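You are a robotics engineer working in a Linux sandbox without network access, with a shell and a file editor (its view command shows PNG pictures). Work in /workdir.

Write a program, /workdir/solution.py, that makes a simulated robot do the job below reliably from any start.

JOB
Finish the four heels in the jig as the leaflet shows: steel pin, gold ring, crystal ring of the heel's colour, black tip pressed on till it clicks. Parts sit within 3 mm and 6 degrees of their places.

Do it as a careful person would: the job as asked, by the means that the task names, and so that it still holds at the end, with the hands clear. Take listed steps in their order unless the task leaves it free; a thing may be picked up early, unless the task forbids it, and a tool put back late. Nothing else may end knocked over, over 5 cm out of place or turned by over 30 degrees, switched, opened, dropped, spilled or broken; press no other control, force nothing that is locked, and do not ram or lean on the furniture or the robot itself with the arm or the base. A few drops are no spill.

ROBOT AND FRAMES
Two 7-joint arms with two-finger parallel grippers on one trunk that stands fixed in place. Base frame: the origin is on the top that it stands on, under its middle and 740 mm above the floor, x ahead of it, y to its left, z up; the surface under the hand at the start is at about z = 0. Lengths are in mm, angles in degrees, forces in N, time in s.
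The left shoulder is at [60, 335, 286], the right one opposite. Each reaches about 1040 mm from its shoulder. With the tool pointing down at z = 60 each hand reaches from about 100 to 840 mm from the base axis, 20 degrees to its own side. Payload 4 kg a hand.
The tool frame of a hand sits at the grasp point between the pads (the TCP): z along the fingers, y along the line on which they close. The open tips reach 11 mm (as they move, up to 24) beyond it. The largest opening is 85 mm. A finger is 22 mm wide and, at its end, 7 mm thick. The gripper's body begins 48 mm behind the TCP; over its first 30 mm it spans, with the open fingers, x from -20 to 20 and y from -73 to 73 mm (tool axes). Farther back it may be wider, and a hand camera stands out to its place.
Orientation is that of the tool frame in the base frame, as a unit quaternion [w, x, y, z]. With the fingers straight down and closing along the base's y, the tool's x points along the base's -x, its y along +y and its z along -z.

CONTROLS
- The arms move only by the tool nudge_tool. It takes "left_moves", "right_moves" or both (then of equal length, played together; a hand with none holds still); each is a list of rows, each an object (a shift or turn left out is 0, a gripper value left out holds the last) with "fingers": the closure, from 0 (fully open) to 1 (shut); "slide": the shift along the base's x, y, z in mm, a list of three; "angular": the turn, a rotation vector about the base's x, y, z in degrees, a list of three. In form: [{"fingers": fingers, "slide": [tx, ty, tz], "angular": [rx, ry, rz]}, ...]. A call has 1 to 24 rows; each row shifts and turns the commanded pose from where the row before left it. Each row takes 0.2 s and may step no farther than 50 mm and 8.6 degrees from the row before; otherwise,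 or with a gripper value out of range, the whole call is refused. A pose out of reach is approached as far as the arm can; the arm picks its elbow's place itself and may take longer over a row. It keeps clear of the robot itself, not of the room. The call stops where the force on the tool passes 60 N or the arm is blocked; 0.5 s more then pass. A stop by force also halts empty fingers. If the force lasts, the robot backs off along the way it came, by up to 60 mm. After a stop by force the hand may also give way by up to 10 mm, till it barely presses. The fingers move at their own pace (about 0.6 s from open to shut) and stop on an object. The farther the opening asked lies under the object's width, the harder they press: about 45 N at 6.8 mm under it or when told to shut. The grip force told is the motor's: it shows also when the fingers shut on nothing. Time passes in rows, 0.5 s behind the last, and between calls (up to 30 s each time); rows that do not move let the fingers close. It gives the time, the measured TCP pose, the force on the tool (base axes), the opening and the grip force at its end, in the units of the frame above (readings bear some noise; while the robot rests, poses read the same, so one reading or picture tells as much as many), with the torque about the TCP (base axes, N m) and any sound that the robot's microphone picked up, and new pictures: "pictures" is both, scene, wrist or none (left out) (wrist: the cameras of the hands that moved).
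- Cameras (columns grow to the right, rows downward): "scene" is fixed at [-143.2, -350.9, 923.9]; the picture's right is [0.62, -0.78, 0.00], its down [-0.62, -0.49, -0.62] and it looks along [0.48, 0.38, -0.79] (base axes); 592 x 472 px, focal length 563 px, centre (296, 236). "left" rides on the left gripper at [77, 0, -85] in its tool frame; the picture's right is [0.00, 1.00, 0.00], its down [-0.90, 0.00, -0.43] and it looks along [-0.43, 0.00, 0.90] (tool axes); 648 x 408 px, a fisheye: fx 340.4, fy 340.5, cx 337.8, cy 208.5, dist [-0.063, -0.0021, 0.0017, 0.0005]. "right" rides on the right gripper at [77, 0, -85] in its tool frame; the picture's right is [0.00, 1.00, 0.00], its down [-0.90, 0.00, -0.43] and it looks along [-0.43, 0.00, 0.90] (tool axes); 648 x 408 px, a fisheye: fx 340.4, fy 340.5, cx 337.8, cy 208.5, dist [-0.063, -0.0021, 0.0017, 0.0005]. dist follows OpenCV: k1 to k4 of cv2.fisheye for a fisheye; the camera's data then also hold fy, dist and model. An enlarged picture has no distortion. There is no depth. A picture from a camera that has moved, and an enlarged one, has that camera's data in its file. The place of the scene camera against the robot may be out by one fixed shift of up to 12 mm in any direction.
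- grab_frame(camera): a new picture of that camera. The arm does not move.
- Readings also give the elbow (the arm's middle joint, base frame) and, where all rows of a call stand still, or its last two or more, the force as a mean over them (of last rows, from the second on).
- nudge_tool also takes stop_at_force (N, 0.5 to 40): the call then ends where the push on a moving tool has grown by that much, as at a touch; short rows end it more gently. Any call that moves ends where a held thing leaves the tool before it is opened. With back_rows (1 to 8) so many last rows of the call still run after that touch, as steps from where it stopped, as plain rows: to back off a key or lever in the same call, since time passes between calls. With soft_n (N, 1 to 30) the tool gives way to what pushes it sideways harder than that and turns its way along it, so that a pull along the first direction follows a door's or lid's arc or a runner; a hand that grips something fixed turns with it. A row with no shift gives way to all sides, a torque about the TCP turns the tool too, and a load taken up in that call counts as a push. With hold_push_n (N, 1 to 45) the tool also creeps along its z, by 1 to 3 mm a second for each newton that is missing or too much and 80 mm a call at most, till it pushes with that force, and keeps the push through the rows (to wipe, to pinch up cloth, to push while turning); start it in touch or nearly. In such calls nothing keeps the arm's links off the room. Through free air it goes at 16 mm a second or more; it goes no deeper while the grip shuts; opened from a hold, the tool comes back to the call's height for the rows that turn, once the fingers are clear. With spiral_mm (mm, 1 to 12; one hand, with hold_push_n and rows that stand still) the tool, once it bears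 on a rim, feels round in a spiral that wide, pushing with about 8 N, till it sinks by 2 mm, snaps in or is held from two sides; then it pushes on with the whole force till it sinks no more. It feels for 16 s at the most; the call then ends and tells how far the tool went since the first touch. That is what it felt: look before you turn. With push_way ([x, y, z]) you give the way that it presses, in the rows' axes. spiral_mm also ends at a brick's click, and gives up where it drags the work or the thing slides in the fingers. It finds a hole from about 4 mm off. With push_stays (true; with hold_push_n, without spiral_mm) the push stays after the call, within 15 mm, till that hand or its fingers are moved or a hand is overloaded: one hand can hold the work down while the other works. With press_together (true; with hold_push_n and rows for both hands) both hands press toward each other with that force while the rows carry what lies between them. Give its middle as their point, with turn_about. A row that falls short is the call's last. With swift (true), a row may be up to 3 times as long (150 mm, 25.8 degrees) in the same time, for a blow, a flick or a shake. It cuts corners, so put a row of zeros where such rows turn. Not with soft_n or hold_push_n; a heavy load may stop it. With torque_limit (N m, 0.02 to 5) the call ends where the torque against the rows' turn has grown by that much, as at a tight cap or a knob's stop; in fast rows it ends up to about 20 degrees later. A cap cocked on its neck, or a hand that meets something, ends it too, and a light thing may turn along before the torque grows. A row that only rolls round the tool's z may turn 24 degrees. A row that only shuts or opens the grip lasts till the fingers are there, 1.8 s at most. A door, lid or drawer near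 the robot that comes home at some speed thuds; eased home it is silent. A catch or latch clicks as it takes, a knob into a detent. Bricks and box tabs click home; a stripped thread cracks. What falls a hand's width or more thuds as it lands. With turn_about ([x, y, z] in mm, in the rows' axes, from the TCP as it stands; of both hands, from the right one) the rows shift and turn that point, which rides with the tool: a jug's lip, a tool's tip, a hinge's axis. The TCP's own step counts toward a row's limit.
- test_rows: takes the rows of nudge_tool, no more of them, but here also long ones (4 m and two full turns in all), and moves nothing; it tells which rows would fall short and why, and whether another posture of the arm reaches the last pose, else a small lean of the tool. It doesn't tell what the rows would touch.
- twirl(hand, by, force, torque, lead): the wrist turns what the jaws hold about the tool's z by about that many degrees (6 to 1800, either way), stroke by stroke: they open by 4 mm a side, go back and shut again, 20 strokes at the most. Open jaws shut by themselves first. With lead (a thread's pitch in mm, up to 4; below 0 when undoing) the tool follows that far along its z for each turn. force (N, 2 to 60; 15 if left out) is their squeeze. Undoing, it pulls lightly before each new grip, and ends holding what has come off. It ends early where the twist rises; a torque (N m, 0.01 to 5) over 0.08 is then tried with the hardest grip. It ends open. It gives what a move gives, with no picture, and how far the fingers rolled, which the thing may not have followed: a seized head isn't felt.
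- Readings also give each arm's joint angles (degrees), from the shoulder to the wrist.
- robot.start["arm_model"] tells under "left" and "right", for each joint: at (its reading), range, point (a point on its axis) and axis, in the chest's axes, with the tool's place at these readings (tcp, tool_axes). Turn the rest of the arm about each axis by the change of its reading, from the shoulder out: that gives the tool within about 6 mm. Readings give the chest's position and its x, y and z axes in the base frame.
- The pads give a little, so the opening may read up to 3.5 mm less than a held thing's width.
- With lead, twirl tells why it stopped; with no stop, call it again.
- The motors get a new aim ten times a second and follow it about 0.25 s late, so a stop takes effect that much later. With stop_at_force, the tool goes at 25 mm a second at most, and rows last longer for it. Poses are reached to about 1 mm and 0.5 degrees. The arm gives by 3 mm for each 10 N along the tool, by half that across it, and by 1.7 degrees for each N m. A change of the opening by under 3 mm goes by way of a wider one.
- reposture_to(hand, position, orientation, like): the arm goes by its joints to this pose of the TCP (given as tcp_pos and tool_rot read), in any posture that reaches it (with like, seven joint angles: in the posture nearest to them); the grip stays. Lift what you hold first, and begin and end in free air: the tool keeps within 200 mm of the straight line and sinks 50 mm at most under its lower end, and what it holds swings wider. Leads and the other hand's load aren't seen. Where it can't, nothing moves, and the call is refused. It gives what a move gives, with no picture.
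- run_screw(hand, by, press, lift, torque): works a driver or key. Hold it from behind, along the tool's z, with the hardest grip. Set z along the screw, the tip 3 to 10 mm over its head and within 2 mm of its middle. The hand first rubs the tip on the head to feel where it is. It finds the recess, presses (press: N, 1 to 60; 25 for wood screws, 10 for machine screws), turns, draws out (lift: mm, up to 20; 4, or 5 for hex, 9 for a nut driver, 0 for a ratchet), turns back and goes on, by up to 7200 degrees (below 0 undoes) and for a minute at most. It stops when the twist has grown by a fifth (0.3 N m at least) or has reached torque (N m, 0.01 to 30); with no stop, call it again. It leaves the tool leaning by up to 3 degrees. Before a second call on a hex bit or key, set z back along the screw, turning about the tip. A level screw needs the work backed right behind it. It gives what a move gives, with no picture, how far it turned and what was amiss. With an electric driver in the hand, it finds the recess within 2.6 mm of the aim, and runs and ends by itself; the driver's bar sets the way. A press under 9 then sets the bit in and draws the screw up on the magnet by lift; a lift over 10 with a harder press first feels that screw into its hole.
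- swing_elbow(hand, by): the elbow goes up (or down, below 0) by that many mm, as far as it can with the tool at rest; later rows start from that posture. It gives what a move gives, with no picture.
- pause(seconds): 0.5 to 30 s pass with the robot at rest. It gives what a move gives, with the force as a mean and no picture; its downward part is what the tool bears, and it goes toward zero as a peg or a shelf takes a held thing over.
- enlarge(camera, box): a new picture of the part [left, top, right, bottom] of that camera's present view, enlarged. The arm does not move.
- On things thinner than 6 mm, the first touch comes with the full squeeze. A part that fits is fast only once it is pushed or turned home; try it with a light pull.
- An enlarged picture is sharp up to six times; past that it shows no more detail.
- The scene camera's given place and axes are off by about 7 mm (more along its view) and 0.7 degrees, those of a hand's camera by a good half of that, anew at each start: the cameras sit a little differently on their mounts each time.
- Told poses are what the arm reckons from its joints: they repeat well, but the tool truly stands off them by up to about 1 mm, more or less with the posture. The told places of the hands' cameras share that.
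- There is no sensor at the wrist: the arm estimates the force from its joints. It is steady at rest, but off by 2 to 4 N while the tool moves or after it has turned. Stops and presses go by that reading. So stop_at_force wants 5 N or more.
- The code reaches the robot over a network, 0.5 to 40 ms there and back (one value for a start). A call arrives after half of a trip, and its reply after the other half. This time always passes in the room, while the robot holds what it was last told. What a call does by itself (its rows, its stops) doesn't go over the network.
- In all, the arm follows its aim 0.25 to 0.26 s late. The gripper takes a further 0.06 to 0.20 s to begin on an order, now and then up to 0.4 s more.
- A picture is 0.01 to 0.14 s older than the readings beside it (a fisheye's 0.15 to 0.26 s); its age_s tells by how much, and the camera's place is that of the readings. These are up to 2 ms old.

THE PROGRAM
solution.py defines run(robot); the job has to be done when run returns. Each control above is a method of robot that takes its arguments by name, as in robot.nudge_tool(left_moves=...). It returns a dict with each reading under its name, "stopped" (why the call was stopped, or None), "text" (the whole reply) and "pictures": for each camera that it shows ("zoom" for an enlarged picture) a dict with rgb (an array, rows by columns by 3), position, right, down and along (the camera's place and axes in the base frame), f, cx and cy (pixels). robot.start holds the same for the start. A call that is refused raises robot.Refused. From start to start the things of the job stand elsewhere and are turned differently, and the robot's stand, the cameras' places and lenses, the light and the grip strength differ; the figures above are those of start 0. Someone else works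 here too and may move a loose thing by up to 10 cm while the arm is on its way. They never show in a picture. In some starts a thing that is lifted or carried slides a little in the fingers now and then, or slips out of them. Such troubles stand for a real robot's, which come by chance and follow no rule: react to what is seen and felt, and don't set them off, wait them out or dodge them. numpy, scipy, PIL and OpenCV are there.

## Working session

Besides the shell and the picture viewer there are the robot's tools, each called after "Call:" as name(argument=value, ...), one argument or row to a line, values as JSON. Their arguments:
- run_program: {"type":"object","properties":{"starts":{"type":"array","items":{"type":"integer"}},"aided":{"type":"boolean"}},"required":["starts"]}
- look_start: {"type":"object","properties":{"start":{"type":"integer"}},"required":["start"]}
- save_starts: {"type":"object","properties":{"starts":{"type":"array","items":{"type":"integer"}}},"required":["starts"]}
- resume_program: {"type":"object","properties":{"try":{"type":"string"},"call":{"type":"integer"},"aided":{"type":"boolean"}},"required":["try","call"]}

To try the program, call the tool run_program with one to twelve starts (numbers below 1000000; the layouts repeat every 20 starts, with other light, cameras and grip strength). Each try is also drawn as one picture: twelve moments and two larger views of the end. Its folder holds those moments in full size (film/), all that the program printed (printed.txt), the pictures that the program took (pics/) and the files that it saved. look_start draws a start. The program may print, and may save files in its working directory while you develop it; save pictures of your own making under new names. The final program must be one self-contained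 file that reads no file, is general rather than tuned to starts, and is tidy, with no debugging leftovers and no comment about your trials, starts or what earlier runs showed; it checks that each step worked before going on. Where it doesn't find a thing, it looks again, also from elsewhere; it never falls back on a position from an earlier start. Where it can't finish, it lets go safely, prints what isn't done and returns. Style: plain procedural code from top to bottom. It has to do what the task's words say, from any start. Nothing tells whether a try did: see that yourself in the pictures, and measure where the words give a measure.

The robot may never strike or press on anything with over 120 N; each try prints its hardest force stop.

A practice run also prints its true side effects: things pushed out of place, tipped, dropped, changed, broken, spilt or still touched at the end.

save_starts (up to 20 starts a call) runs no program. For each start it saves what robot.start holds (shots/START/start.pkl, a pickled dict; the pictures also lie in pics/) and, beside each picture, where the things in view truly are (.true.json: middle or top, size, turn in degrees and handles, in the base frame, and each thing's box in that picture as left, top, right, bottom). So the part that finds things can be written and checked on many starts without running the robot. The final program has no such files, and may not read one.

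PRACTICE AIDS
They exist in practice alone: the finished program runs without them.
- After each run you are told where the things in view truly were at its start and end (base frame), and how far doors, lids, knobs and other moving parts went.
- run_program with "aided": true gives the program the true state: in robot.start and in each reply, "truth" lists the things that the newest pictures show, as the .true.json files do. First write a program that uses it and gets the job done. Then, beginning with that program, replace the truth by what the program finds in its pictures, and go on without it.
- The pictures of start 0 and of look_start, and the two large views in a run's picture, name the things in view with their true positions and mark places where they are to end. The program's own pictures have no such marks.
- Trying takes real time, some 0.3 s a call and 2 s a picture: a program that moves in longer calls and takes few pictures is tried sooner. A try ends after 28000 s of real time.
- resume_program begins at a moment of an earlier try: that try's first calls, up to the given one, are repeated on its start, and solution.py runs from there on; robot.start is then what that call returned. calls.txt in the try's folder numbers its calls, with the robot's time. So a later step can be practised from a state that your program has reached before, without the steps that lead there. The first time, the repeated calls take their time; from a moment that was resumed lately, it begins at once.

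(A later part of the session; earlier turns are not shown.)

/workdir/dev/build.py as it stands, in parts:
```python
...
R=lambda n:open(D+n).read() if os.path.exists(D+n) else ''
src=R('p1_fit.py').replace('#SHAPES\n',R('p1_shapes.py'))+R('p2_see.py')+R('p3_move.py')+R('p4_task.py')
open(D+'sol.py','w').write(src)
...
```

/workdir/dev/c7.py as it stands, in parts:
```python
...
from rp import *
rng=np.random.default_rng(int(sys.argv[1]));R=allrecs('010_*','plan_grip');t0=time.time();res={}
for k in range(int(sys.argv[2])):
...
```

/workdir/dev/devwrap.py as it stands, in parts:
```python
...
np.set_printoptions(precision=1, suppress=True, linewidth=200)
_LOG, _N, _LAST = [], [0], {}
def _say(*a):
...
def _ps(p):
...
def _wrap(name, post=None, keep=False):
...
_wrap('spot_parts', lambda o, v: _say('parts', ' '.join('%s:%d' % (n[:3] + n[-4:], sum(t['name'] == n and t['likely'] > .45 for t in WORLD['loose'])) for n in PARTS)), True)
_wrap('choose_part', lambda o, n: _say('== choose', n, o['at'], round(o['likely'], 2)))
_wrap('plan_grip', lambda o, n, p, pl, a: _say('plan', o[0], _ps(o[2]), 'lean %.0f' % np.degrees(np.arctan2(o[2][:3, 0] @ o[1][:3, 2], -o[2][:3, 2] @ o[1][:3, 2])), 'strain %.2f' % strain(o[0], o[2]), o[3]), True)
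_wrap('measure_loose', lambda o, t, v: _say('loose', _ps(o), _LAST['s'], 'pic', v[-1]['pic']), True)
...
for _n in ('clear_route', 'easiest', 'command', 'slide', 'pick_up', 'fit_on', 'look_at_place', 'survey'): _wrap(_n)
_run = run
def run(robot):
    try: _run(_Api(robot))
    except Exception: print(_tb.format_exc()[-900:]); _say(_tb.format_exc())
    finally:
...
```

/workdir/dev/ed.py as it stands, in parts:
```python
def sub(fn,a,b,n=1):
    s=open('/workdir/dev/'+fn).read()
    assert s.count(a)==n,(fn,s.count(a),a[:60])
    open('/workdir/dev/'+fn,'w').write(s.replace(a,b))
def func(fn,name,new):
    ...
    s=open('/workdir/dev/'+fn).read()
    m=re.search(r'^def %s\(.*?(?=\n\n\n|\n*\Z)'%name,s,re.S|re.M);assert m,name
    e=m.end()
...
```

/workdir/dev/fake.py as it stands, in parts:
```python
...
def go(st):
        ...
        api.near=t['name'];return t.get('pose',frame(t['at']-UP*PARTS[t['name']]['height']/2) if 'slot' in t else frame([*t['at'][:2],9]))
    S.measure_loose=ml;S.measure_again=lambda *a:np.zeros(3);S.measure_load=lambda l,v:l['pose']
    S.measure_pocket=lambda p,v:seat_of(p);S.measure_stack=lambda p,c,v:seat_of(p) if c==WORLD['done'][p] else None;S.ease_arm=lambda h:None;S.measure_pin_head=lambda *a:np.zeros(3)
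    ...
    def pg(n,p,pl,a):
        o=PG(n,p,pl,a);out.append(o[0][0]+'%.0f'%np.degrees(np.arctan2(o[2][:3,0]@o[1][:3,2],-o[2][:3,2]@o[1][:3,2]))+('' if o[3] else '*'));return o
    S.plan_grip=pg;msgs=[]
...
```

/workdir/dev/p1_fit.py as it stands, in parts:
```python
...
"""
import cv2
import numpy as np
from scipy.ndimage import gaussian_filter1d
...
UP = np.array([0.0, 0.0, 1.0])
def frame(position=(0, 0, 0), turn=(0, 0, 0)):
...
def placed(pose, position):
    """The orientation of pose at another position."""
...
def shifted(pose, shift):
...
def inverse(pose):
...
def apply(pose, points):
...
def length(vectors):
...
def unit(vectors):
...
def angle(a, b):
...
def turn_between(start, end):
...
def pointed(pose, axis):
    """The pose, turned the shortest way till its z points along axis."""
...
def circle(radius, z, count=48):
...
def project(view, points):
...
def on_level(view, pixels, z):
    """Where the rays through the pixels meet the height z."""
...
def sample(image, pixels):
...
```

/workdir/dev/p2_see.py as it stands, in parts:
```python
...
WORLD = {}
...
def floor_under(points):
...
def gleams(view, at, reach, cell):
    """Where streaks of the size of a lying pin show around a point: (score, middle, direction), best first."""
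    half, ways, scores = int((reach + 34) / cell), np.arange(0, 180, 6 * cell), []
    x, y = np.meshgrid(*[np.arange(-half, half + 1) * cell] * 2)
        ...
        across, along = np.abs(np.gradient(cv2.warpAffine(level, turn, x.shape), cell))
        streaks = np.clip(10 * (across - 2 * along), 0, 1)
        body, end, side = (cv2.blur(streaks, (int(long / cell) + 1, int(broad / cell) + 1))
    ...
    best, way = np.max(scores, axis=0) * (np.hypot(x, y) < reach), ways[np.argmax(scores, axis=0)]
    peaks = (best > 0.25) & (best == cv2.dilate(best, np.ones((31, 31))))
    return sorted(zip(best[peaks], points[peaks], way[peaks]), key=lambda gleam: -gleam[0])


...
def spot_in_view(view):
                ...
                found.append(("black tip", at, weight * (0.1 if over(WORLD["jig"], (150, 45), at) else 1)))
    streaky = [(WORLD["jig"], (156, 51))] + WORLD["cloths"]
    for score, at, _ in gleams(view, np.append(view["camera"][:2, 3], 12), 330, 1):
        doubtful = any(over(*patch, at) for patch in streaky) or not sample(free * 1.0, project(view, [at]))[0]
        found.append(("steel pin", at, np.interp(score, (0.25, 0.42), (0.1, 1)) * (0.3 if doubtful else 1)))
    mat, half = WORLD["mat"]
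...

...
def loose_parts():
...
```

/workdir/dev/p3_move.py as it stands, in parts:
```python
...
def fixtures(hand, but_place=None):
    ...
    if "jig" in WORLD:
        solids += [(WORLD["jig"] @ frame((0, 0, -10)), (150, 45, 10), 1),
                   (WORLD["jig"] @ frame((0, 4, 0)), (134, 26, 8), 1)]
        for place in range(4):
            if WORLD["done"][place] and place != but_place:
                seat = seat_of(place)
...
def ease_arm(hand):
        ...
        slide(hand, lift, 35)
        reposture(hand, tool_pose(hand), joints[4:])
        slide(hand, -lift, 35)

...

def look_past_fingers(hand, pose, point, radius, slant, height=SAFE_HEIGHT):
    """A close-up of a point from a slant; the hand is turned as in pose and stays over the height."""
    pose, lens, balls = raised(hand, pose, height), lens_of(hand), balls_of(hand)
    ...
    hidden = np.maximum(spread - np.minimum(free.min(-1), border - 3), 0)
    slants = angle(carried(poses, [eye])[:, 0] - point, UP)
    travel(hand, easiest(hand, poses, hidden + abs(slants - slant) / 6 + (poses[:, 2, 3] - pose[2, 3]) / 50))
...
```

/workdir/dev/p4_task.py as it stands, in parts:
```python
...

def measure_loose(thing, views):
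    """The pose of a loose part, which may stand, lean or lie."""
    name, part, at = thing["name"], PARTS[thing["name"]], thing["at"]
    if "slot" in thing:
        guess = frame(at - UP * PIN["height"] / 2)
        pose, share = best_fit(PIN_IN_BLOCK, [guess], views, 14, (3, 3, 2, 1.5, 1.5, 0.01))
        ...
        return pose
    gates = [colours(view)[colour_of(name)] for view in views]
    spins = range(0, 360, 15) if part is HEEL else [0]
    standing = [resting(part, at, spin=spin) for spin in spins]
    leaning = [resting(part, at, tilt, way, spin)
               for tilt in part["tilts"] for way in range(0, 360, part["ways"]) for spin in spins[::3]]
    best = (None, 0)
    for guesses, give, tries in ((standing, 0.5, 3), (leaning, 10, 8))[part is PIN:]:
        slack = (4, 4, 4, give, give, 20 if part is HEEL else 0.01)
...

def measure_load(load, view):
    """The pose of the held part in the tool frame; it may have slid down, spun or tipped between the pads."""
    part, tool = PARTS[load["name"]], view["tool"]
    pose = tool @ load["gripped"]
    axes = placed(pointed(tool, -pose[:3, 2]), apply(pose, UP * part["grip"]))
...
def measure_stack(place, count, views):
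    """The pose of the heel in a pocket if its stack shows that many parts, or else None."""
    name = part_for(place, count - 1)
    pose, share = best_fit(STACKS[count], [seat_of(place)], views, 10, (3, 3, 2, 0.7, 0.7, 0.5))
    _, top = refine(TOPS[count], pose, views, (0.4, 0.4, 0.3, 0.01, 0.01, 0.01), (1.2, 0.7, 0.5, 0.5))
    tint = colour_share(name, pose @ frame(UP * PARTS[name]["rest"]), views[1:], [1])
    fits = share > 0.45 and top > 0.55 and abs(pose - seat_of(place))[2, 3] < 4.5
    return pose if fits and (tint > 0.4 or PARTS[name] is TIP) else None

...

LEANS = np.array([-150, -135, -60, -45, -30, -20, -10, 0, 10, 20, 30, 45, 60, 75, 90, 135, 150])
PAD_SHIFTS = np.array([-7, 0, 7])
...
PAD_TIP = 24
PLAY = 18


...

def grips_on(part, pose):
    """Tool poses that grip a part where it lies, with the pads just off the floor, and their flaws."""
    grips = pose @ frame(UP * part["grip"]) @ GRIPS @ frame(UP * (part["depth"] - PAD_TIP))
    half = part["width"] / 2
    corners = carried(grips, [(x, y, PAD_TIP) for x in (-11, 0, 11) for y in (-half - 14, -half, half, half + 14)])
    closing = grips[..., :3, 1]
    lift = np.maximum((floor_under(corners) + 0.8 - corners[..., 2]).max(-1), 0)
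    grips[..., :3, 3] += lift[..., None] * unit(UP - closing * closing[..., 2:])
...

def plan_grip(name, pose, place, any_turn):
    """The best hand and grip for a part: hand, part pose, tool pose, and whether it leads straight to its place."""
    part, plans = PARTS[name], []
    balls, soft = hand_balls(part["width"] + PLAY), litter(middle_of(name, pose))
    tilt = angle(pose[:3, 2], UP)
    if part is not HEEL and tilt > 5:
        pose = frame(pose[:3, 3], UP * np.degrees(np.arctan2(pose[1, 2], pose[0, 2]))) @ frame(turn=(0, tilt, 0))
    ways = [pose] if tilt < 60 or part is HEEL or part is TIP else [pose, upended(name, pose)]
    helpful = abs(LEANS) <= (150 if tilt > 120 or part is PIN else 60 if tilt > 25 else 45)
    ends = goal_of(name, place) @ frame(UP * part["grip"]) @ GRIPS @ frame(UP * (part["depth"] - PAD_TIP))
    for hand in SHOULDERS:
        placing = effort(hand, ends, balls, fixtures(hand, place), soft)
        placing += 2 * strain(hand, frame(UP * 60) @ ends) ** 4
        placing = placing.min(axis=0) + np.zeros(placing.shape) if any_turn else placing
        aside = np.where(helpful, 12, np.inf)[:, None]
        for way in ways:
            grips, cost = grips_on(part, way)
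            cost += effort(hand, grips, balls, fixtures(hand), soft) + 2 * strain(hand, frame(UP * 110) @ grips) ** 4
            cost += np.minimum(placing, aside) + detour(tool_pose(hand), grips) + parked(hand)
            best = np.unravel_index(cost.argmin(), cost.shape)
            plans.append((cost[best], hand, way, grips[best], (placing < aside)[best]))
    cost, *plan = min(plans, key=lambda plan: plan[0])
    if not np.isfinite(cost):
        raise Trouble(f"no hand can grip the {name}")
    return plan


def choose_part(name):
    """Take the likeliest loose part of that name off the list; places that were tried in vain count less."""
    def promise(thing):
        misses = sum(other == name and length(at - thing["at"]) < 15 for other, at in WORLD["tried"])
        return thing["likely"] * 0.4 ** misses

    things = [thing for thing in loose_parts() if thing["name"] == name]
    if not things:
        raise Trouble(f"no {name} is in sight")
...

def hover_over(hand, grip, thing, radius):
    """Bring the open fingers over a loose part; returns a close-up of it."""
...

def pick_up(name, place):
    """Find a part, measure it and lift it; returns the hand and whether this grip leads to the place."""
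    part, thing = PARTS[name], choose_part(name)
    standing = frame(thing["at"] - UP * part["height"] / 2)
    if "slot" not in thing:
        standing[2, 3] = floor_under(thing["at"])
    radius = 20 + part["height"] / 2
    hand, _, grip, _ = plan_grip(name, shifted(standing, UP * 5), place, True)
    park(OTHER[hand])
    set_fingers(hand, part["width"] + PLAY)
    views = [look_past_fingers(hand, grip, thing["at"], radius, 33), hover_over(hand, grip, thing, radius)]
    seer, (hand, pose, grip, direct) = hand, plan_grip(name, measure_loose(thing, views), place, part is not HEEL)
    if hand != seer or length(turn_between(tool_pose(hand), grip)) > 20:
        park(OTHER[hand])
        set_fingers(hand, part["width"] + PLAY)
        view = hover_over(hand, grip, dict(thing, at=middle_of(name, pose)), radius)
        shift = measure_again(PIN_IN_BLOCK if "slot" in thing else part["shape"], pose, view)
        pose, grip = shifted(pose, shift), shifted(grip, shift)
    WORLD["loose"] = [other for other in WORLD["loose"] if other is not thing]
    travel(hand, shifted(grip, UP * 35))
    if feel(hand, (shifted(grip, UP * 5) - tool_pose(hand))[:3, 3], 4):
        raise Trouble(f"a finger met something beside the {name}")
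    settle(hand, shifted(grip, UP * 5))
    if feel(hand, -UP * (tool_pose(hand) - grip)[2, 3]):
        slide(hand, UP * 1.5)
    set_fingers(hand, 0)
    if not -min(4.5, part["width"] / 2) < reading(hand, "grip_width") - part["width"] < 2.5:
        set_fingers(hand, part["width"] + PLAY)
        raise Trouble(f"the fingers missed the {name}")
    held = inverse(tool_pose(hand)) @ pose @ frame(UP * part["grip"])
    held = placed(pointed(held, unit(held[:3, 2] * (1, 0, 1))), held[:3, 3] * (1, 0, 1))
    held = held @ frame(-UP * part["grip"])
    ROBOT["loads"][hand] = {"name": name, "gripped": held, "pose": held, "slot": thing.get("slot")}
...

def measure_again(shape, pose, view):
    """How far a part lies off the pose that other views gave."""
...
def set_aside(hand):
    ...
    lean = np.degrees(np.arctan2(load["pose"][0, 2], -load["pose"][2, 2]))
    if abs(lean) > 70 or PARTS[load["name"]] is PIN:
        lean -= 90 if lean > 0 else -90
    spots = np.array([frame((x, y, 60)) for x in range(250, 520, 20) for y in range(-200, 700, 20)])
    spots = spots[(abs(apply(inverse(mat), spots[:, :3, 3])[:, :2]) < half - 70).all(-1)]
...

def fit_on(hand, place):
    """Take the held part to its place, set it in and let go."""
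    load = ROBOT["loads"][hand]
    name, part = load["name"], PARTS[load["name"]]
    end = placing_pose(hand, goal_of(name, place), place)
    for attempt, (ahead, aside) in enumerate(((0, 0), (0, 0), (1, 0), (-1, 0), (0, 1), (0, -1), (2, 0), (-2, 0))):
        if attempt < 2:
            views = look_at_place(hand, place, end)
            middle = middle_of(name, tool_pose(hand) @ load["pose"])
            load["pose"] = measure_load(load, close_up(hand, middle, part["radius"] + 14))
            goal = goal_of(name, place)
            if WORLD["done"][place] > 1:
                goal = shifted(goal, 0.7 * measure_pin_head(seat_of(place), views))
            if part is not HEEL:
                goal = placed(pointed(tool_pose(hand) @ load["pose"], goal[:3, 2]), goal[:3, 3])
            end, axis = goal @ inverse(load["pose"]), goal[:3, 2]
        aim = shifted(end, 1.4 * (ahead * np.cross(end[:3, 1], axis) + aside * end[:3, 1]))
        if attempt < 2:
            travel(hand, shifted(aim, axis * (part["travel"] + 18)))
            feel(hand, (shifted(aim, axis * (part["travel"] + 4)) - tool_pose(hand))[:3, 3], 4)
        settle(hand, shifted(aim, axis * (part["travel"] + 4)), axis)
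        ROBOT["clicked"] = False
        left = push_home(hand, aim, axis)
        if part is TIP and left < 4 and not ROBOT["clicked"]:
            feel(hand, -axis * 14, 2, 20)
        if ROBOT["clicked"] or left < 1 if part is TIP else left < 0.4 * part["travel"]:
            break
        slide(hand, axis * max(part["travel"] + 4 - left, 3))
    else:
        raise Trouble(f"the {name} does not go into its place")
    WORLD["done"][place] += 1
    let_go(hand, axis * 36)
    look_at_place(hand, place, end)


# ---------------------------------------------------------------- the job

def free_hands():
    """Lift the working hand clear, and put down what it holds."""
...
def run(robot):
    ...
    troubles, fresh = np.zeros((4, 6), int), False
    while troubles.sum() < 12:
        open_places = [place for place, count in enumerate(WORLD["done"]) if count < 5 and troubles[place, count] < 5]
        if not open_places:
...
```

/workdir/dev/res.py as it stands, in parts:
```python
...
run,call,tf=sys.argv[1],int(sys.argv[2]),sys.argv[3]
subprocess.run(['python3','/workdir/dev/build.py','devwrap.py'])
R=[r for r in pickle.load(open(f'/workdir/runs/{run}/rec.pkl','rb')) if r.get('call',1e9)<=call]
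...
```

```bash
cd /workdir/dev; sed -i 's/    assert s.count(a)==n,(fn,s.count(a),a\[:60\])/    if s.count(a)!=n: return print("!!! SUB FAILED",fn,s.count(a),a[:70])/; s/;assert m,name/\n    if not m: return print("!!! FUNC FAILED",name)/' ed.py; cat > e1.py <<'E'
from ed import *
P2,P3,P4='p2_see.py','p3_move.py','p4_task.py'
for a,b in [("(best > 0.25)","(best > 0.2)"),("10 * (across","12 * (across"),("reach + 34","reach + 37"),("(0.25, 0.42), (0.1, 1)","(0.2, 0.4), (0.1, 1)"),
 ('''streaky = [(WORLD["jig"], (156, 51))] + WORLD["cloths"]''','''streaky = [(WORLD[key], half) for key, half in (("jig", (156, 51)), ("block", (96, 36))) if key in WORLD]
    streaky += WORLD["cloths"]''')]: sub(P2,a,b)
sub(P3,'''        reposture(hand, tool_pose(hand), joints[4:])
''','''        with suppress(ROBOT["api"].Refused):
            reposture(hand, tool_pose(hand), joints[4:])
''')
sub('p1_fit.py','import cv2\n','from contextlib import suppress\nfrom itertools import product\n\nimport cv2\n')
sub(P3,'''        solids += [(WORLD["jig"] @ frame((0, 0, -10)), (150, 45, 10), 1),
                   (WORLD["jig"] @ frame((0, 4, 0)), (134, 26, 8), 1)]
        for place in range(4):
''','''        solids.append((WORLD["jig"] @ frame((0, 0, -10)), (150, 45, 10), 1))
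        for place, x in enumerate(POCKETS):
            solids += [(WORLD["jig"] @ frame((x, 4, 0)), (0, 0, 8), 26),
                       (WORLD["jig"] @ frame((x, 17, 0)), (25, 12, 8), 1)]
''')
sub(P3,'''slant, height=SAFE_HEIGHT):
    """A close-up of a point from a slant;''','''slant, height=SAFE_HEIGHT, axis=UP):
    """A close-up of a point at a slant to an axis;''')
sub(P3,'''    slants = angle(carried(poses, [eye])[:, 0] - point, UP)''','''    slants = 90 - abs(90 - angle(carried(poses, [eye])[:, 0] - point, axis))''')
sub(P4,'''    _, top = refine(TOPS[count], pose, views, (0.4''','''    _, top = refine(TOPS[count], pose, views[:1], (0.4''')
sub(P4,'''    name = part_for(place, count - 1)
''','''    name = part_for(place, min(count, 4) - 1)
''')
sub(P4,'''    tint = colour_share(name, pose @ frame(UP * PARTS[name]["rest"]), views[1:], [1])
    fits = share > 0.45 and top > 0.55 and abs(pose - seat_of(place))[2, 3] < 4.5
    return pose if fits and (tint > 0.4 or PARTS[name] is TIP) else None''','''    covered = colour_share(name, pose @ frame(UP * PARTS[name]["rest"]), views[1:], [1]) < 0.4
    fits = share > 0.45 and top > 0.48 and abs(pose - seat_of(place))[2, 3] < 4
    return pose if fits and covered == (count == 5) else None''')
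sub(P4,'def measure_loose(','''def measure_standing_pin(at, views):
    guess = frame(at - UP * PIN["height"] / 2)
    pose, share = best_fit(PIN_IN_BLOCK, [guess], views, 14, (3, 3, 2, 1.5, 1.5, 0.01))
    if share < 0.6 or abs(pose - guess)[2, 3] > 5:
        raise Trouble("no pin stands at that place of the block")
    return pose


def measure_lying_pin(at, views):
    found = [gleams(view, np.append(at[:2], floor_under(at) + 3), 22, 0.5)[:1] for view in views]
    if not all(found) or np.mean([best[0][0] for best in found]) < 0.33:
        raise Trouble("no steel pin shows where it was expected")
    _, middle, way = found[-1][0]
    return resting(PIN, on_level(views[-1], project(views[-1], middle), floor_under(middle) + 3), 90, way)


def measure_loose(''')
s=open(P4).read();a=s.index('    if "slot" in thing:\n        guess');b=s.index('    gates = [colours')
open(P4,'w').write(s[:a]+'''    if part is PIN:
        return measure_standing_pin(at, views) if "slot" in thing else measure_lying_pin(at, views)
'''+s[b:])
sub(P4,"[part is PIN:]:",":")
sub(P4,"spin=spin) for spin in spins]\n","spin=spin) for spin in spins] + [resting(part, at, 180)] * (part is TIP)\n")
ma=open(P4).read();a=ma.index('def measure_again');b=ma.index('\n\n\n',a);MA=ma[a:b];func(P4,'measure_again','')
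sub(P4,'def measure_load(','''def facing(pose, view):
    """How squarely a view sees a part's top (1) or its foot (-1)."""
    return unit(view["camera"][:3, 3] - apply(pose, 6 * UP)) @ pose[:3, 2]


def with_bore_at_foot(name, pose, view):
    """The pose of a tip, upended if the picture shows that its dark bore is at the other end."""
    pose = pose if facing(pose, view) > 0 else upended(name, pose)
    middle, face = (np.median(sample(view["rgb"].mean(-1), project(view, apply(pose, circle(radius, TIP["height"])))))
                    for radius in (1.7, 6))
    return upended(name, pose) if middle < 0.75 * face else pose


'''+MA+'\n\n\ndef measure_load(')
sub(P4,"LEANS = np.array([-150, -135, -60, -45, -30, -20, -10, 0, 10, 20, 30, 45, 60, 75, 90, 135, 150])",
"LEANS = np.array([*range(-150, -29, 15), -20, -10, 0, 10, 20, *range(30, 151, 15), 180])")
sub(P4,"PLAY = 18\n","FLOOR_GAP = 0.8\nPLAY, LEAST_PLAY = 18, 8\n")
sub(P4,'''def grips_on(part, pose):''','''def grips_on(part, pose, play):''')
sub(P4,'''    half = part["width"] / 2
    corners = carried(grips, [(x, y, PAD_TIP) for x in (-11, 0, 11) for y in (-half - 14, -half, half, half + 14)])''',
'''    inner, outer = part["width"] / 2, (part["width"] + play) / 2 + 5
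    corners = carried(grips, [(x, y, PAD_TIP) for x in (-11, 0, 11) for y in (-outer, -inner, inner, outer)])''')
sub(P4,"floor_under(corners) + 0.8 -","floor_under(corners) + FLOOR_GAP -")
func(P4,'plan_grip','''
def plan_grip(name, pose, place, any_turn):
    """The best hand, opening and grip for a part, and whether that grip leads straight to its place."""
    part, plans = PARTS[name], []
    soft, tilt = litter(middle_of(name, pose)), angle(pose[:3, 2], UP)
    if part is not HEEL and 5 < tilt < 175:
        pose = frame(pose[:3, 3], UP * np.degrees(np.arctan2(pose[1, 2], pose[0, 2]))) @ frame(turn=(0, tilt, 0))
    ways = [pose] if tilt < 60 or part is HEEL or part is TIP else [pose, upended(name, pose)]
    rights_it = abs(LEANS) <= (150 if tilt > 120 or part is PIN else 60 if tilt > 25 else 45)
    aside = np.where(rights_it, 12, 22)[:, None]
    ends = goal_of(name, place) @ frame(UP * part["grip"]) @ GRIPS @ frame(UP * (part["depth"] - PAD_TIP))
    for hand in SHOULDERS:
        placing = effort(hand, ends, hand_balls(part["width"] + PLAY), fixtures(hand, place), soft)
        placing += 2 * strain(hand, frame(UP * 60) @ ends) ** 4
        placing = placing.min(axis=0) + np.zeros(placing.shape) if any_turn else placing
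        for way, play in product(ways, (PLAY, LEAST_PLAY)):
            grips, cost = grips_on(part, way, play)
            cost += effort(hand, grips, hand_balls(part["width"] + play), fixtures(hand), soft) + 2 * (play < PLAY)
            cost += 2 * strain(hand, frame(UP * 110) @ grips) ** 4 + np.minimum(placing, aside)
            cost += detour(tool_pose(hand), grips) + parked(hand)
            best = np.unravel_index(cost.argmin(), cost.shape)
            plans.append({"cost": cost[best], "hand": hand, "pose": way, "grip": grips[best],
                          "opening": part["width"] + play, "direct": (placing < aside)[best]})
    plan = min(plans, key=lambda plan: plan["cost"])
    if not np.isfinite(plan["cost"]):
        raise Trouble(f"no hand can grip the {name}")
    return plan
''')
func(P4,'choose_part','''
def promise(thing):
    """How likely a loose part is there; places that were tried in vain count less."""
    misses = sum(name == thing["name"] and length(at - thing["at"]) < 15 for name, at in WORLD["tried"])
    return thing["likely"] * 0.4 ** misses
''')
func(P4,'hover_over','''
def ready(plan):
    """Park the other hand and open this one for the grip."""
    park(OTHER[plan["hand"]])
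    if abs(reading(plan["hand"], "grip_width") - plan["opening"]) > 2:
        set_fingers(plan["hand"], plan["opening"])
    return plan["hand"], plan["grip"]


def hover_over(hand, grip, at, radius):
    """Bring the open fingers over a loose part; returns a close-up of it."""
    travel(hand, shifted(grip, UP * 45))
    return close_up(hand, at, radius)


def inspect(thing, place):
    """Look closely at what may be a loose part; returns its pose."""
    name, part, at = thing["name"], PARTS[thing["name"]], thing["at"]
    foot = at[2] - part["height"] / 2 if "slot" in thing else floor_under(at)
    hand, grip = ready(plan_grip(name, frame((at[0], at[1], foot + 8)), place, True))
    radius = 20 + part["height"] / 2
    views = [look_past_fingers(hand, grip, at, radius, 33)]
    if part is PIN and "slot" not in thing:
        views.append(look_past_fingers(hand, grip, at, radius + 10, 0, 80))
    else:
        views.append(hover_over(hand, grip, at, radius))
    pose = measure_loose(thing, views)
    if part is TIP:
        if max(abs(facing(pose, view)) for view in views) < 0.45:
            views.append(look_past_fingers(hand, grip, at, radius, 50, axis=pose[:3, 2]))
        pose = with_bore_at_foot(name, pose, max(views, key=lambda view: abs(facing(pose, view))))
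    return pose


def find_part(name, place):
    """Inspect what may be a part of that name, the likeliest first; returns the part and a plan to grip it."""
    things = sorted((thing for thing in loose_parts() if thing["name"] == name), key=promise, reverse=True)
    for thing in things[:6]:
        sure = promise(thing) > 0.7
        WORLD["tried"].append((name, thing["at"]))
        try:
            return thing, plan_grip(name, inspect(thing, place), place, PARTS[name] is not HEEL)
        except Trouble:
            if sure:
                raise
    raise Trouble(f"no {name} is in sight and in reach")
''')
func(P4,'pick_up','''
def pick_up(name, place):
    """Find a part, measure it and lift it; returns the hand and whether this grip leads to the place."""
    thing, plan = find_part(name, place)
    part, pose = PARTS[name], plan["pose"]
    hand, grip = ready(plan)
    lying_pin = part is PIN and "slot" not in thing
    if not lying_pin and (parked(hand) or length(turn_between(tool_pose(hand), grip)) > 20):
        view = hover_over(hand, grip, middle_of(name, pose), 20 + part["height"] / 2)
        shift = measure_again(PIN_IN_BLOCK if part is PIN else part["shape"], pose, view)
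        pose, grip = shifted(pose, shift), shifted(grip, shift)
    WORLD["loose"] = [other for other in WORLD["loose"] if other is not thing]
    travel(hand, shifted(grip, UP * 35))
    if feel(hand, (shifted(grip, UP * 5) - tool_pose(hand))[:3, 3], 4):
        raise Trouble(f"a finger met something beside the {name}")
    settle(hand, shifted(grip, UP * 5))
    if feel(hand, -UP * ((tool_pose(hand) - grip)[2, 3] + 6 * lying_pin)) and not lying_pin:
        slide(hand, UP * 1.5)
    set_fingers(hand, 0)
    if not -min(4.5, part["width"] / 2) < reading(hand, "grip_width") - part["width"] < 2.5:
        set_fingers(hand, plan["opening"])
        raise Trouble(f"the fingers missed the {name}")
    if lying_pin:
        pose = shifted(pose, UP * ((tool_pose(hand) - grip)[2, 3] + FLOOR_GAP))
    held = inverse(tool_pose(hand)) @ pose @ frame(UP * part["grip"])
    held = placed(pointed(held, unit(held[:3, 2] * (1, 0, 1))), held[:3, 3] * (1, 0, 1)) @ frame(-UP * part["grip"])
    ROBOT["loads"][hand] = {"name": name, "gripped": held, "pose": held, "slot": thing.get("slot")}
    slide(hand, UP * 30, 7)
    if "slot" not in thing:
        WORLD["tried"].pop()
    return hand, plan["direct"]
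''')
sub(P4,'''    if abs(lean) > 70 or PARTS[load["name"]] is PIN:
        lean -= 90 if lean > 0 else -90
''','''    if abs(lean) > 68 or PARTS[load["name"]] is PIN:
        lean -= np.copysign(180 if abs(lean) > 160 else PARTS[load["name"]]["tilts"][-1], lean)
''')
func(P4,'fit_on','''
def fit_on(hand, place):
    """Take the held part to its place, set it in, let go and see that it sits."""
    load = ROBOT["loads"][hand]
    name, part = load["name"], PARTS[load["name"]]
    entered = max(4, 0.4 * part["travel"])
    for _ in range(3):
        end = placing_pose(hand, goal_of(name, place), place)
        views = look_at_place(hand, place, end)
        middle = middle_of(name, tool_pose(hand) @ load["pose"])
        load["pose"] = measure_load(load, close_up(hand, middle, max(part["radius"], part["height"] / 4) + 14))
        goal = goal_of(name, place)
        if WORLD["done"][place] > 1:
            goal = shifted(goal, 0.7 * measure_pin_head(seat_of(place), views))
        if part is not HEEL:
            goal = placed(pointed(tool_pose(hand) @ load["pose"], goal[:3, 2]), goal[:3, 3])
        end, axis = goal @ inverse(load["pose"]), goal[:3, 2]
        above = shifted(end, axis * (part["travel"] + 4))
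        travel(hand, shifted(above, axis * 14))
        feel(hand, (above - tool_pose(hand))[:3, 3], 4)
        settle(hand, above, axis)
        ROBOT["clicked"] = False
        left = push_home(hand, end, axis)
        if left > entered and not ROBOT["clicked"]:
            command(hand, [{}] * 2, hold_push_n=8, spiral_mm=4, push_way=(-axis).tolist())
            left = (tool_pose(hand) - end)[:3, 3] @ axis
        if part is TIP and left < entered and not ROBOT["clicked"]:
            feel(hand, -axis * 14, 2, 20)
            left = (tool_pose(hand) - end)[:3, 3] @ axis
        if (ROBOT["clicked"] or left < 1) if part is TIP else left < entered:
            break
        slide(hand, axis * max(part["travel"] + 4 - left, 3))
    else:
        raise Trouble(f"the {name} does not go into its place")
    WORLD["done"][place] += 1
    let_go(hand, axis * 36)
    look_at_place(hand, place, end)
''')
sub(P4,"troubles.sum() < 12","troubles.sum() < 24")
sub(P4,"troubles[place, count] < 5]","troubles[place, count] < 6]")
W='devwrap.py'
sub(W,"""_wrap('choose_part', lambda o, n: _say('== choose', n, o['at'], round(o['likely'], 2)))""","""_insp = inspect
def inspect(t, p): _say('== choose', t['name'], t['at'], round(t['likely'], 2)); return _insp(t, p)
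_wrap('inspect')
_wrap('gleams', lambda o, v, a, r, c: c < 1 and _say('gleam', [(round(float(s), 2), p[:2].round().tolist(), int(w)) for s, p, w in o[:1]]))
_wrap('with_bore_at_foot', lambda o, n, p, v: (o[2, 2] < .9) and _say('bore', _ps(o), round(facing(o, v), 2), 'pic', v['pic']), True)""")
s=open(W).read();a=s.index("_wrap('plan_grip'");b=s.index('\n',a)
s=s[:a]+"""_wrap('plan_grip', lambda o, n, p, pl, a: _say('plan', o['hand'], _ps(o['grip']), 'lean %.0f' % np.degrees(np.arctan2(o['grip'][:3, 0] @ o['pose'][:3, 2], -o['grip'][:3, 2] @ o['pose'][:3, 2])), 'strain %.2f cost %.1f open %.0f' % (strain(o['hand'], o['grip']), o['cost'], o['opening']), o['direct']), True)"""+s[b:]
s=s.replace("_LAST = [], [0], {}","_LAST = [], [0], dict(s=0)")
s=s.replace("_run = run\n","""_wrap('fit_on', lambda o, h, p: _say('DONE', p, WORLD['done']))
_print = print
def print(*a): _say('PRINT', *a) if str(a[0]).startswith('Heel') else _print(*a)
_run = run
""")
open(W,'w').write(s)
open('chaos.py','w').write('''
_RNG, _ARM, _DROPS = [None], [0], {}
_CHANCE = dict(heel=.25, pin=.4, ring=.15, tip=.35)
_fit, _cmd = fit_on, command
def fit_on(hand, place):
    if _RNG[0] is None: _RNG[0] = np.random.default_rng(int(ROBOT['api'].start['pictures']['left']['rgb'].sum()))
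    key = (place, WORLD['done'][place])
    if key not in _DROPS and _RNG[0].random() < _CHANCE[ROBOT['loads'][hand]['name'].split()[-1]]: _ARM[0] = int(_RNG[0].integers(2, 16))
    _DROPS[key] = 1
    try: return _fit(hand, place)
    finally: _ARM[0] = 0
def command(hand, rows, **o):
    if ROBOT['reply']['time'] > 2300: raise RuntimeError('time')
    if _ARM[0] and not o and ROBOT['loads'][hand]:
        k = _ARM[0]; _ARM[0] = max(k - len(rows), 0)
        if k <= len(rows):
            name = ROBOT['loads'][hand]['name']
            rows = [dict(r) for r in rows[:k + 3]]; rows[k - 1]['fingers'] = 1 - (PARTS[name]['width'] + 10) / 85
            _cmd(hand, rows + [{}] * 2); _say('CHAOS drop', name, reading(hand, 'tcp_pos'))
            _cmd(hand, [{'fingers': 1.0}] * 2); _cmd(hand, [{'fingers': 1.0}] * 2)
            raise Trouble('chaos')
    return _cmd(hand, rows, **o)
''')
sub('fake.py',"""out.append(o[0][0]+'%.0f'%np.degrees(np.arctan2(o[2][:3,0]@o[1][:3,2],-o[2][:3,2]@o[1][:3,2]))+('' if o[3] else '*'))""","""out.append(o['hand'][0]+'%.0f'%np.degrees(np.arctan2(o['grip'][:3,0]@o['pose'][:3,2],-o['grip'][:3,2]@o['pose'][:3,2]))+('' if o['direct'] else '*'))""")
sub('fake.py',"S.measure_loose=ml;","S.measure_loose=ml;S.with_bore_at_foot=lambda n,p,v:p;")
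sub(W,"_tb.format_exc()[-900:]","_tb.format_exc()[-200:]")
E
python3 e1.py; python3 build.py devwrap.py chaos.py; (python3 fake.py 14 18 | cut -c1-300 & python3 c7.py 0 200; wait)
```

```text
14 [4, 4, 4, 3] sim 551 cpu 40 faults 0 l-30 l-10 l20 l-60 r20 r20 r20 r20 r20 r20 r20 r20 r20 r20 r20 []
18 [4, 4, 4, 3] sim 555 cpu 33 faults 0 l20 l-20 l-30 l-60 l20 r20 r20 r20 r20 r-0 r10 r20 r20 r20 r-20 []
gold ring mat [ 137. -280.] jig [429. -60.] block [-139. -364.] [116. 334.]
steel pin mat [-229. -298.] jig [  70. -201.] block [-503. -382.] [ 98. 400.]
steel pin mat [-274.  184.] jig [-274.  136.] block [-549.  100.] [580. 544.]
purple crystal ring mat [251. 114.] jig [ 140. -336.] block [-24.  30.] [510. -80.]
gold ring mat [-111.  104.] jig [-111.   53.] block [-382.   17.] [449. 231.]
heel100 [('aside105', 3), ('aside120', 1), ('aside135', 1), ('aside60', 6), ('direct30', 4), ('direct45', 7), ('direct60', 18), ('direct75', 3), ('direct90', 3)]
pin90 [('NONE', 2), ('aside90', 2), ('direct75', 1), ('direct90', 29)]
ring90 [('NONE', 3), ('direct20', 2), ('direct45', 23), ('direct60', 19), ('direct75', 9), ('direct90', 1)]
tip180 [('aside120', 1), ('aside150', 19)]
tip90 [('aside105', 1), ('aside135', 1), ('direct45', 6), ('direct60', 8), ('direct75', 5), ('direct90', 3)]
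144.7581877708435
```

```bash
cd /workdir; ls; ls dev; wc -l dev/p*.py solution.py; cat dev/build.py; cat dev/devwrap.py; cat dev/chaos.py
```

```text
dev
pics
runs
shots
solution.py
start0
a1.py
a2.py
a3.py
a4.py
a5.py
a6.py
a7.py
a8.py
a9.py
b1.py
b2.py
b3.py
b4.py
b5.py
b6.py
b7.py
b8.py
b9.py
base0.py
build.py
c1.py
c2.py
c3.py
c4.py
c5.py
c6.py
c7.py
cal0.npy
cal10.npy
cal11.npy
chaos.py
devwrap.py
e1.py
ed.py
f1.txt
f2.txt
fake.py
heelc.pkl
layouts.py
mount0.pkl
mount1.pkl
mount10.pkl
mount11.pkl
mount14.pkl
mount15.pkl
mount18.pkl
mount19.pkl
mount2.pkl
mount4.pkl
mount5.pkl
mount9.pkl
p1_fit.py
p1_shapes.py
p2_see.py
p3_move.py
p4_task.py
res.py
rp.py
sol.py
t1.py
util.py
   328 dev/p1_fit.py
   127 dev/p1_shapes.py
   262 dev/p2_see.py
   401 dev/p3_move.py
   489 dev/p4_task.py
  1708 solution.py
  3315 total
import sys,os
D='/workdir/dev/'
R=lambda n:open(D+n).read() if os.path.exists(D+n) else ''
src=R('p1_fit.py').replace('#SHAPES\n',R('p1_shapes.py'))+R('p2_see.py')+R('p3_move.py')+R('p4_task.py')
open(D+'sol.py','w').write(src)
if len(sys.argv)>1:
    open('/workdir/solution.py','w').write(src+''.join(R(n) for n in sys.argv[1:] if n!='final'))


# ================================================================ dev only
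import pickle as _pk, copy as _cp, time as _tm, traceback as _tb
np.set_printoptions(precision=1, suppress=True, linewidth=200)
_LOG, _N, _LAST = [], [0], dict(s=0)
def _say(*a):
    with open('log.txt', 'a') as f: print('%6.1f c%d' % (ROBOT['reply']['time'], _N[0]), *a, file=f)
def _strip(x):
    if isinstance(x, dict):
        if 'edges' in x: return 'shape'
        return {k: _strip(v) for k, v in x.items() if k not in ('rgb', 'colours')}
    if isinstance(x, (list, tuple)): return type(x)(_strip(v) for v in x)
    return _cp.deepcopy(x)
def _ps(p):
    if p is None: return None
    if np.shape(p) == (4, 4): return '%s t%.1f y%.0f' % (p[:3, 3], angle(p[:3, 2], UP), np.degrees(np.arctan2(p[1, 0], p[0, 0])))
    return np.round(p, 2)
class _Api:
    def __init__(s, r): s.r = r; s.start = r.start; s.Refused = r.Refused; s.pics = 0
    def __getattr__(s, n):
        def call(**k):
            _N[0] += 1
            try: out = getattr(s.r, n)(**k)
            except s.Refused as e: _say('TROUBLE refused', n, e); raise
            if n in ('enlarge', 'grab_frame'):
                for p in out['pictures'].values(): p['pic'] = s.pics; p['truth'] = out.get('truth')
                s.pics += 1
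            if out.get('heard') or (out.get('stopped') and 'stop_at_force' not in k) : _say('  *', n, out.get('heard'), str(out.get('stopped'))[:90])
            if n in ('swing_elbow', 'reposture_to'): _say('  *', n, k['hand'], reading(k['hand'], 'joint angles').astype(int), np.array(out[k['hand'] + '_joint angles']).astype(int), '%.1fs' % (out['time'] - ROBOT['reply']['time']))
            return out
        return call
def _wrap(name, post=None, keep=False):
    f = globals()[name]
    def g(*a, **k):
        rec = dict(fn=name, args=_strip(a), world=_strip(WORLD), t=ROBOT['reply']['time'], call=_N[0]) if keep else None
        if keep: _LOG.append(rec)
        try: out = f(*a, **k)
        except Trouble as e:
            if not getattr(e, 'said', 0): _say('TROUBLE in', name, e); e.said = 1
            raise
        if keep: rec['out'] = _strip(out)
        if post: post(out, *a, **k)
        return out
    globals()[name] = g
def _vo(out, hand, picture): out.update(pic=picture.get('pic'), truth=picture.get('truth'), hand=hand)
_wrap('view_of', _vo)
_wrap('refine', lambda o, *a, **k: _LAST.update(r=round(o[1], 2)))
_wrap('best_fit', lambda o, *a, **k: _LAST.update(s=round(o[1], 2)))
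_wrap('calibrate', lambda o, h: _say('cal', h, round(ROBOT['calibrated'][h], 2), (ROBOT['mounts'][h] - NOMINAL_MOUNT)[:3, 3], turn_between(NOMINAL_MOUNT, ROBOT['mounts'][h])))
_wrap('note_jig', lambda o, v: _say('jig', _ps(WORLD['jig']), WORLD['labels']), True)
_wrap('spot_parts', lambda o, v: _say('parts', ' '.join('%s:%d' % (n[:3] + n[-4:], sum(t['name'] == n and t['likely'] > .45 for t in WORLD['loose'])) for n in PARTS)), True)
_insp = inspect
def inspect(t, p): _say('== choose', t['name'], t['at'], round(t['likely'], 2)); return _insp(t, p)
_wrap('inspect')
_wrap('gleams', lambda o, v, a, r, c: c < 1 and _say('gleam', [(round(float(s), 2), p[:2].round().tolist(), int(w)) for s, p, w in o[:1]]))
_wrap('with_bore_at_foot', lambda o, n, p, v: (o[2, 2] < .9) and _say('bore', _ps(o), round(facing(o, v), 2), 'pic', v['pic']), True)
_wrap('plan_grip', lambda o, n, p, pl, a: _say('plan', o['hand'], _ps(o['grip']), 'lean %.0f' % np.degrees(np.arctan2(o['grip'][:3, 0] @ o['pose'][:3, 2], -o['grip'][:3, 2] @ o['pose'][:3, 2])), 'strain %.2f cost %.1f open %.0f' % (strain(o['hand'], o['grip']), o['cost'], o['opening']), o['direct']), True)
_wrap('measure_loose', lambda o, t, v: _say('loose', _ps(o), _LAST['s'], 'pic', v[-1]['pic']), True)
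_wrap('measure_again', lambda o, *a: _say('again', o, _LAST['r']), True)
_wrap('measure_load', lambda o, l, v: _say('load', (o - l['pose'])[:3, 3], turn_between(l['pose'], o), _LAST['r'], 'pic', v['pic']), True)
_wrap('measure_pocket', lambda o, p, v: _say('pocket', p, _ps(o), _LAST['s'], 'pic', v[-1]['pic']), True)
_wrap('colour_share', lambda o, *a: _LAST.update(c=round(o, 2)))
_wrap('measure_stack', lambda o, p, c, v: (o is not None or c <= WORLD['done'][p]) and _say('stack', p, c, _ps(o), _LAST['s'], _LAST['r'], _LAST['c'], 'pic', v[-1]['pic']), True)
_wrap('set_fingers', lambda o, h, w: w == 0 and _say('grasp', reading(h, 'grip_width'), reading(h, 'grasp_force')))
_wrap('travel', lambda o, h, g: _LOG.append(dict(fn='q', hand=h, q=reading(h, 'joint angles'), t=ROBOT['reply']['time'])))
_wrap('arrived', lambda o, h, g: o or _say('SHORT', h, (g - tool_pose(h))[:3, 3], turn_between(tool_pose(h), g), reading(h, 'joint angles'), 'strain %.2f' % strain(h, g)))
_wrap('measure_pin_head', lambda o, *a: _say('head', o, _LAST['r']), True)
_wrap('push_home', lambda o, h, e, a: _say('push left %.1f' % o, 'off', (tool_pose(h) - e)[:2, 3], 'F', reading(h, 'wrist_force'), 'w', reading(h, 'grip_width'), ROBOT['clicked']))
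_wrap('set_aside', lambda o, h: _say('set aside', WORLD['loose'][-1]['at']))
for _n in ('clear_route', 'easiest', 'command', 'slide', 'pick_up', 'fit_on', 'look_at_place', 'survey'): _wrap(_n)
_wrap('fit_on', lambda o, h, p: _say('DONE', p, WORLD['done']))
_print = print
def print(*a): _say('PRINT', *a) if str(a[0]).startswith('Heel') else _print(*a)
_run = run
def run(robot):
    try: _run(_Api(robot))
    except Exception: print(_tb.format_exc()[-200:]); _say(_tb.format_exc())
    finally:
        _say('END', WORLD['done'], 'cpu %.0f' % _tm.process_time()); _pk.dump(_LOG, open('rec.pkl', 'wb'))

_RNG, _ARM, _DROPS = [None], [0], {}
_CHANCE = dict(heel=.25, pin=.4, ring=.15, tip=.35)
_fit, _cmd = fit_on, command
def fit_on(hand, place):
    if _RNG[0] is None: _RNG[0] = np.random.default_rng(int(ROBOT['api'].start['pictures']['left']['rgb'].sum()))
    key = (place, WORLD['done'][place])
    if key not in _DROPS and _RNG[0].random() < _CHANCE[ROBOT['loads'][hand]['name'].split()[-1]]: _ARM[0] = int(_RNG[0].integers(2, 16))
    _DROPS[key] = 1
    try: return _fit(hand, place)
    finally: _ARM[0] = 0
def command(hand, rows, **o):
    if ROBOT['reply']['time'] > 2300: raise RuntimeError('time')
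    if _ARM[0] and not o and ROBOT['loads'][hand]:
        k = _ARM[0]; _ARM[0] = max(k - len(rows), 0)
        if k <= len(rows):
            name = ROBOT['loads'][hand]['name']
            rows = [dict(r) for r in rows[:k + 3]]; rows[k - 1]['fingers'] = 1 - (PARTS[name]['width'] + 10) / 85
            _cmd(hand, rows + [{}] * 2); _say('CHAOS drop', name, reading(hand, 'tcp_pos'))
            _cmd(hand, [{'fingers': 1.0}] * 2); _cmd(hand, [{'fingers': 1.0}] * 2)
            raise Trouble('chaos')
    return _cmd(hand, rows, **o)
```

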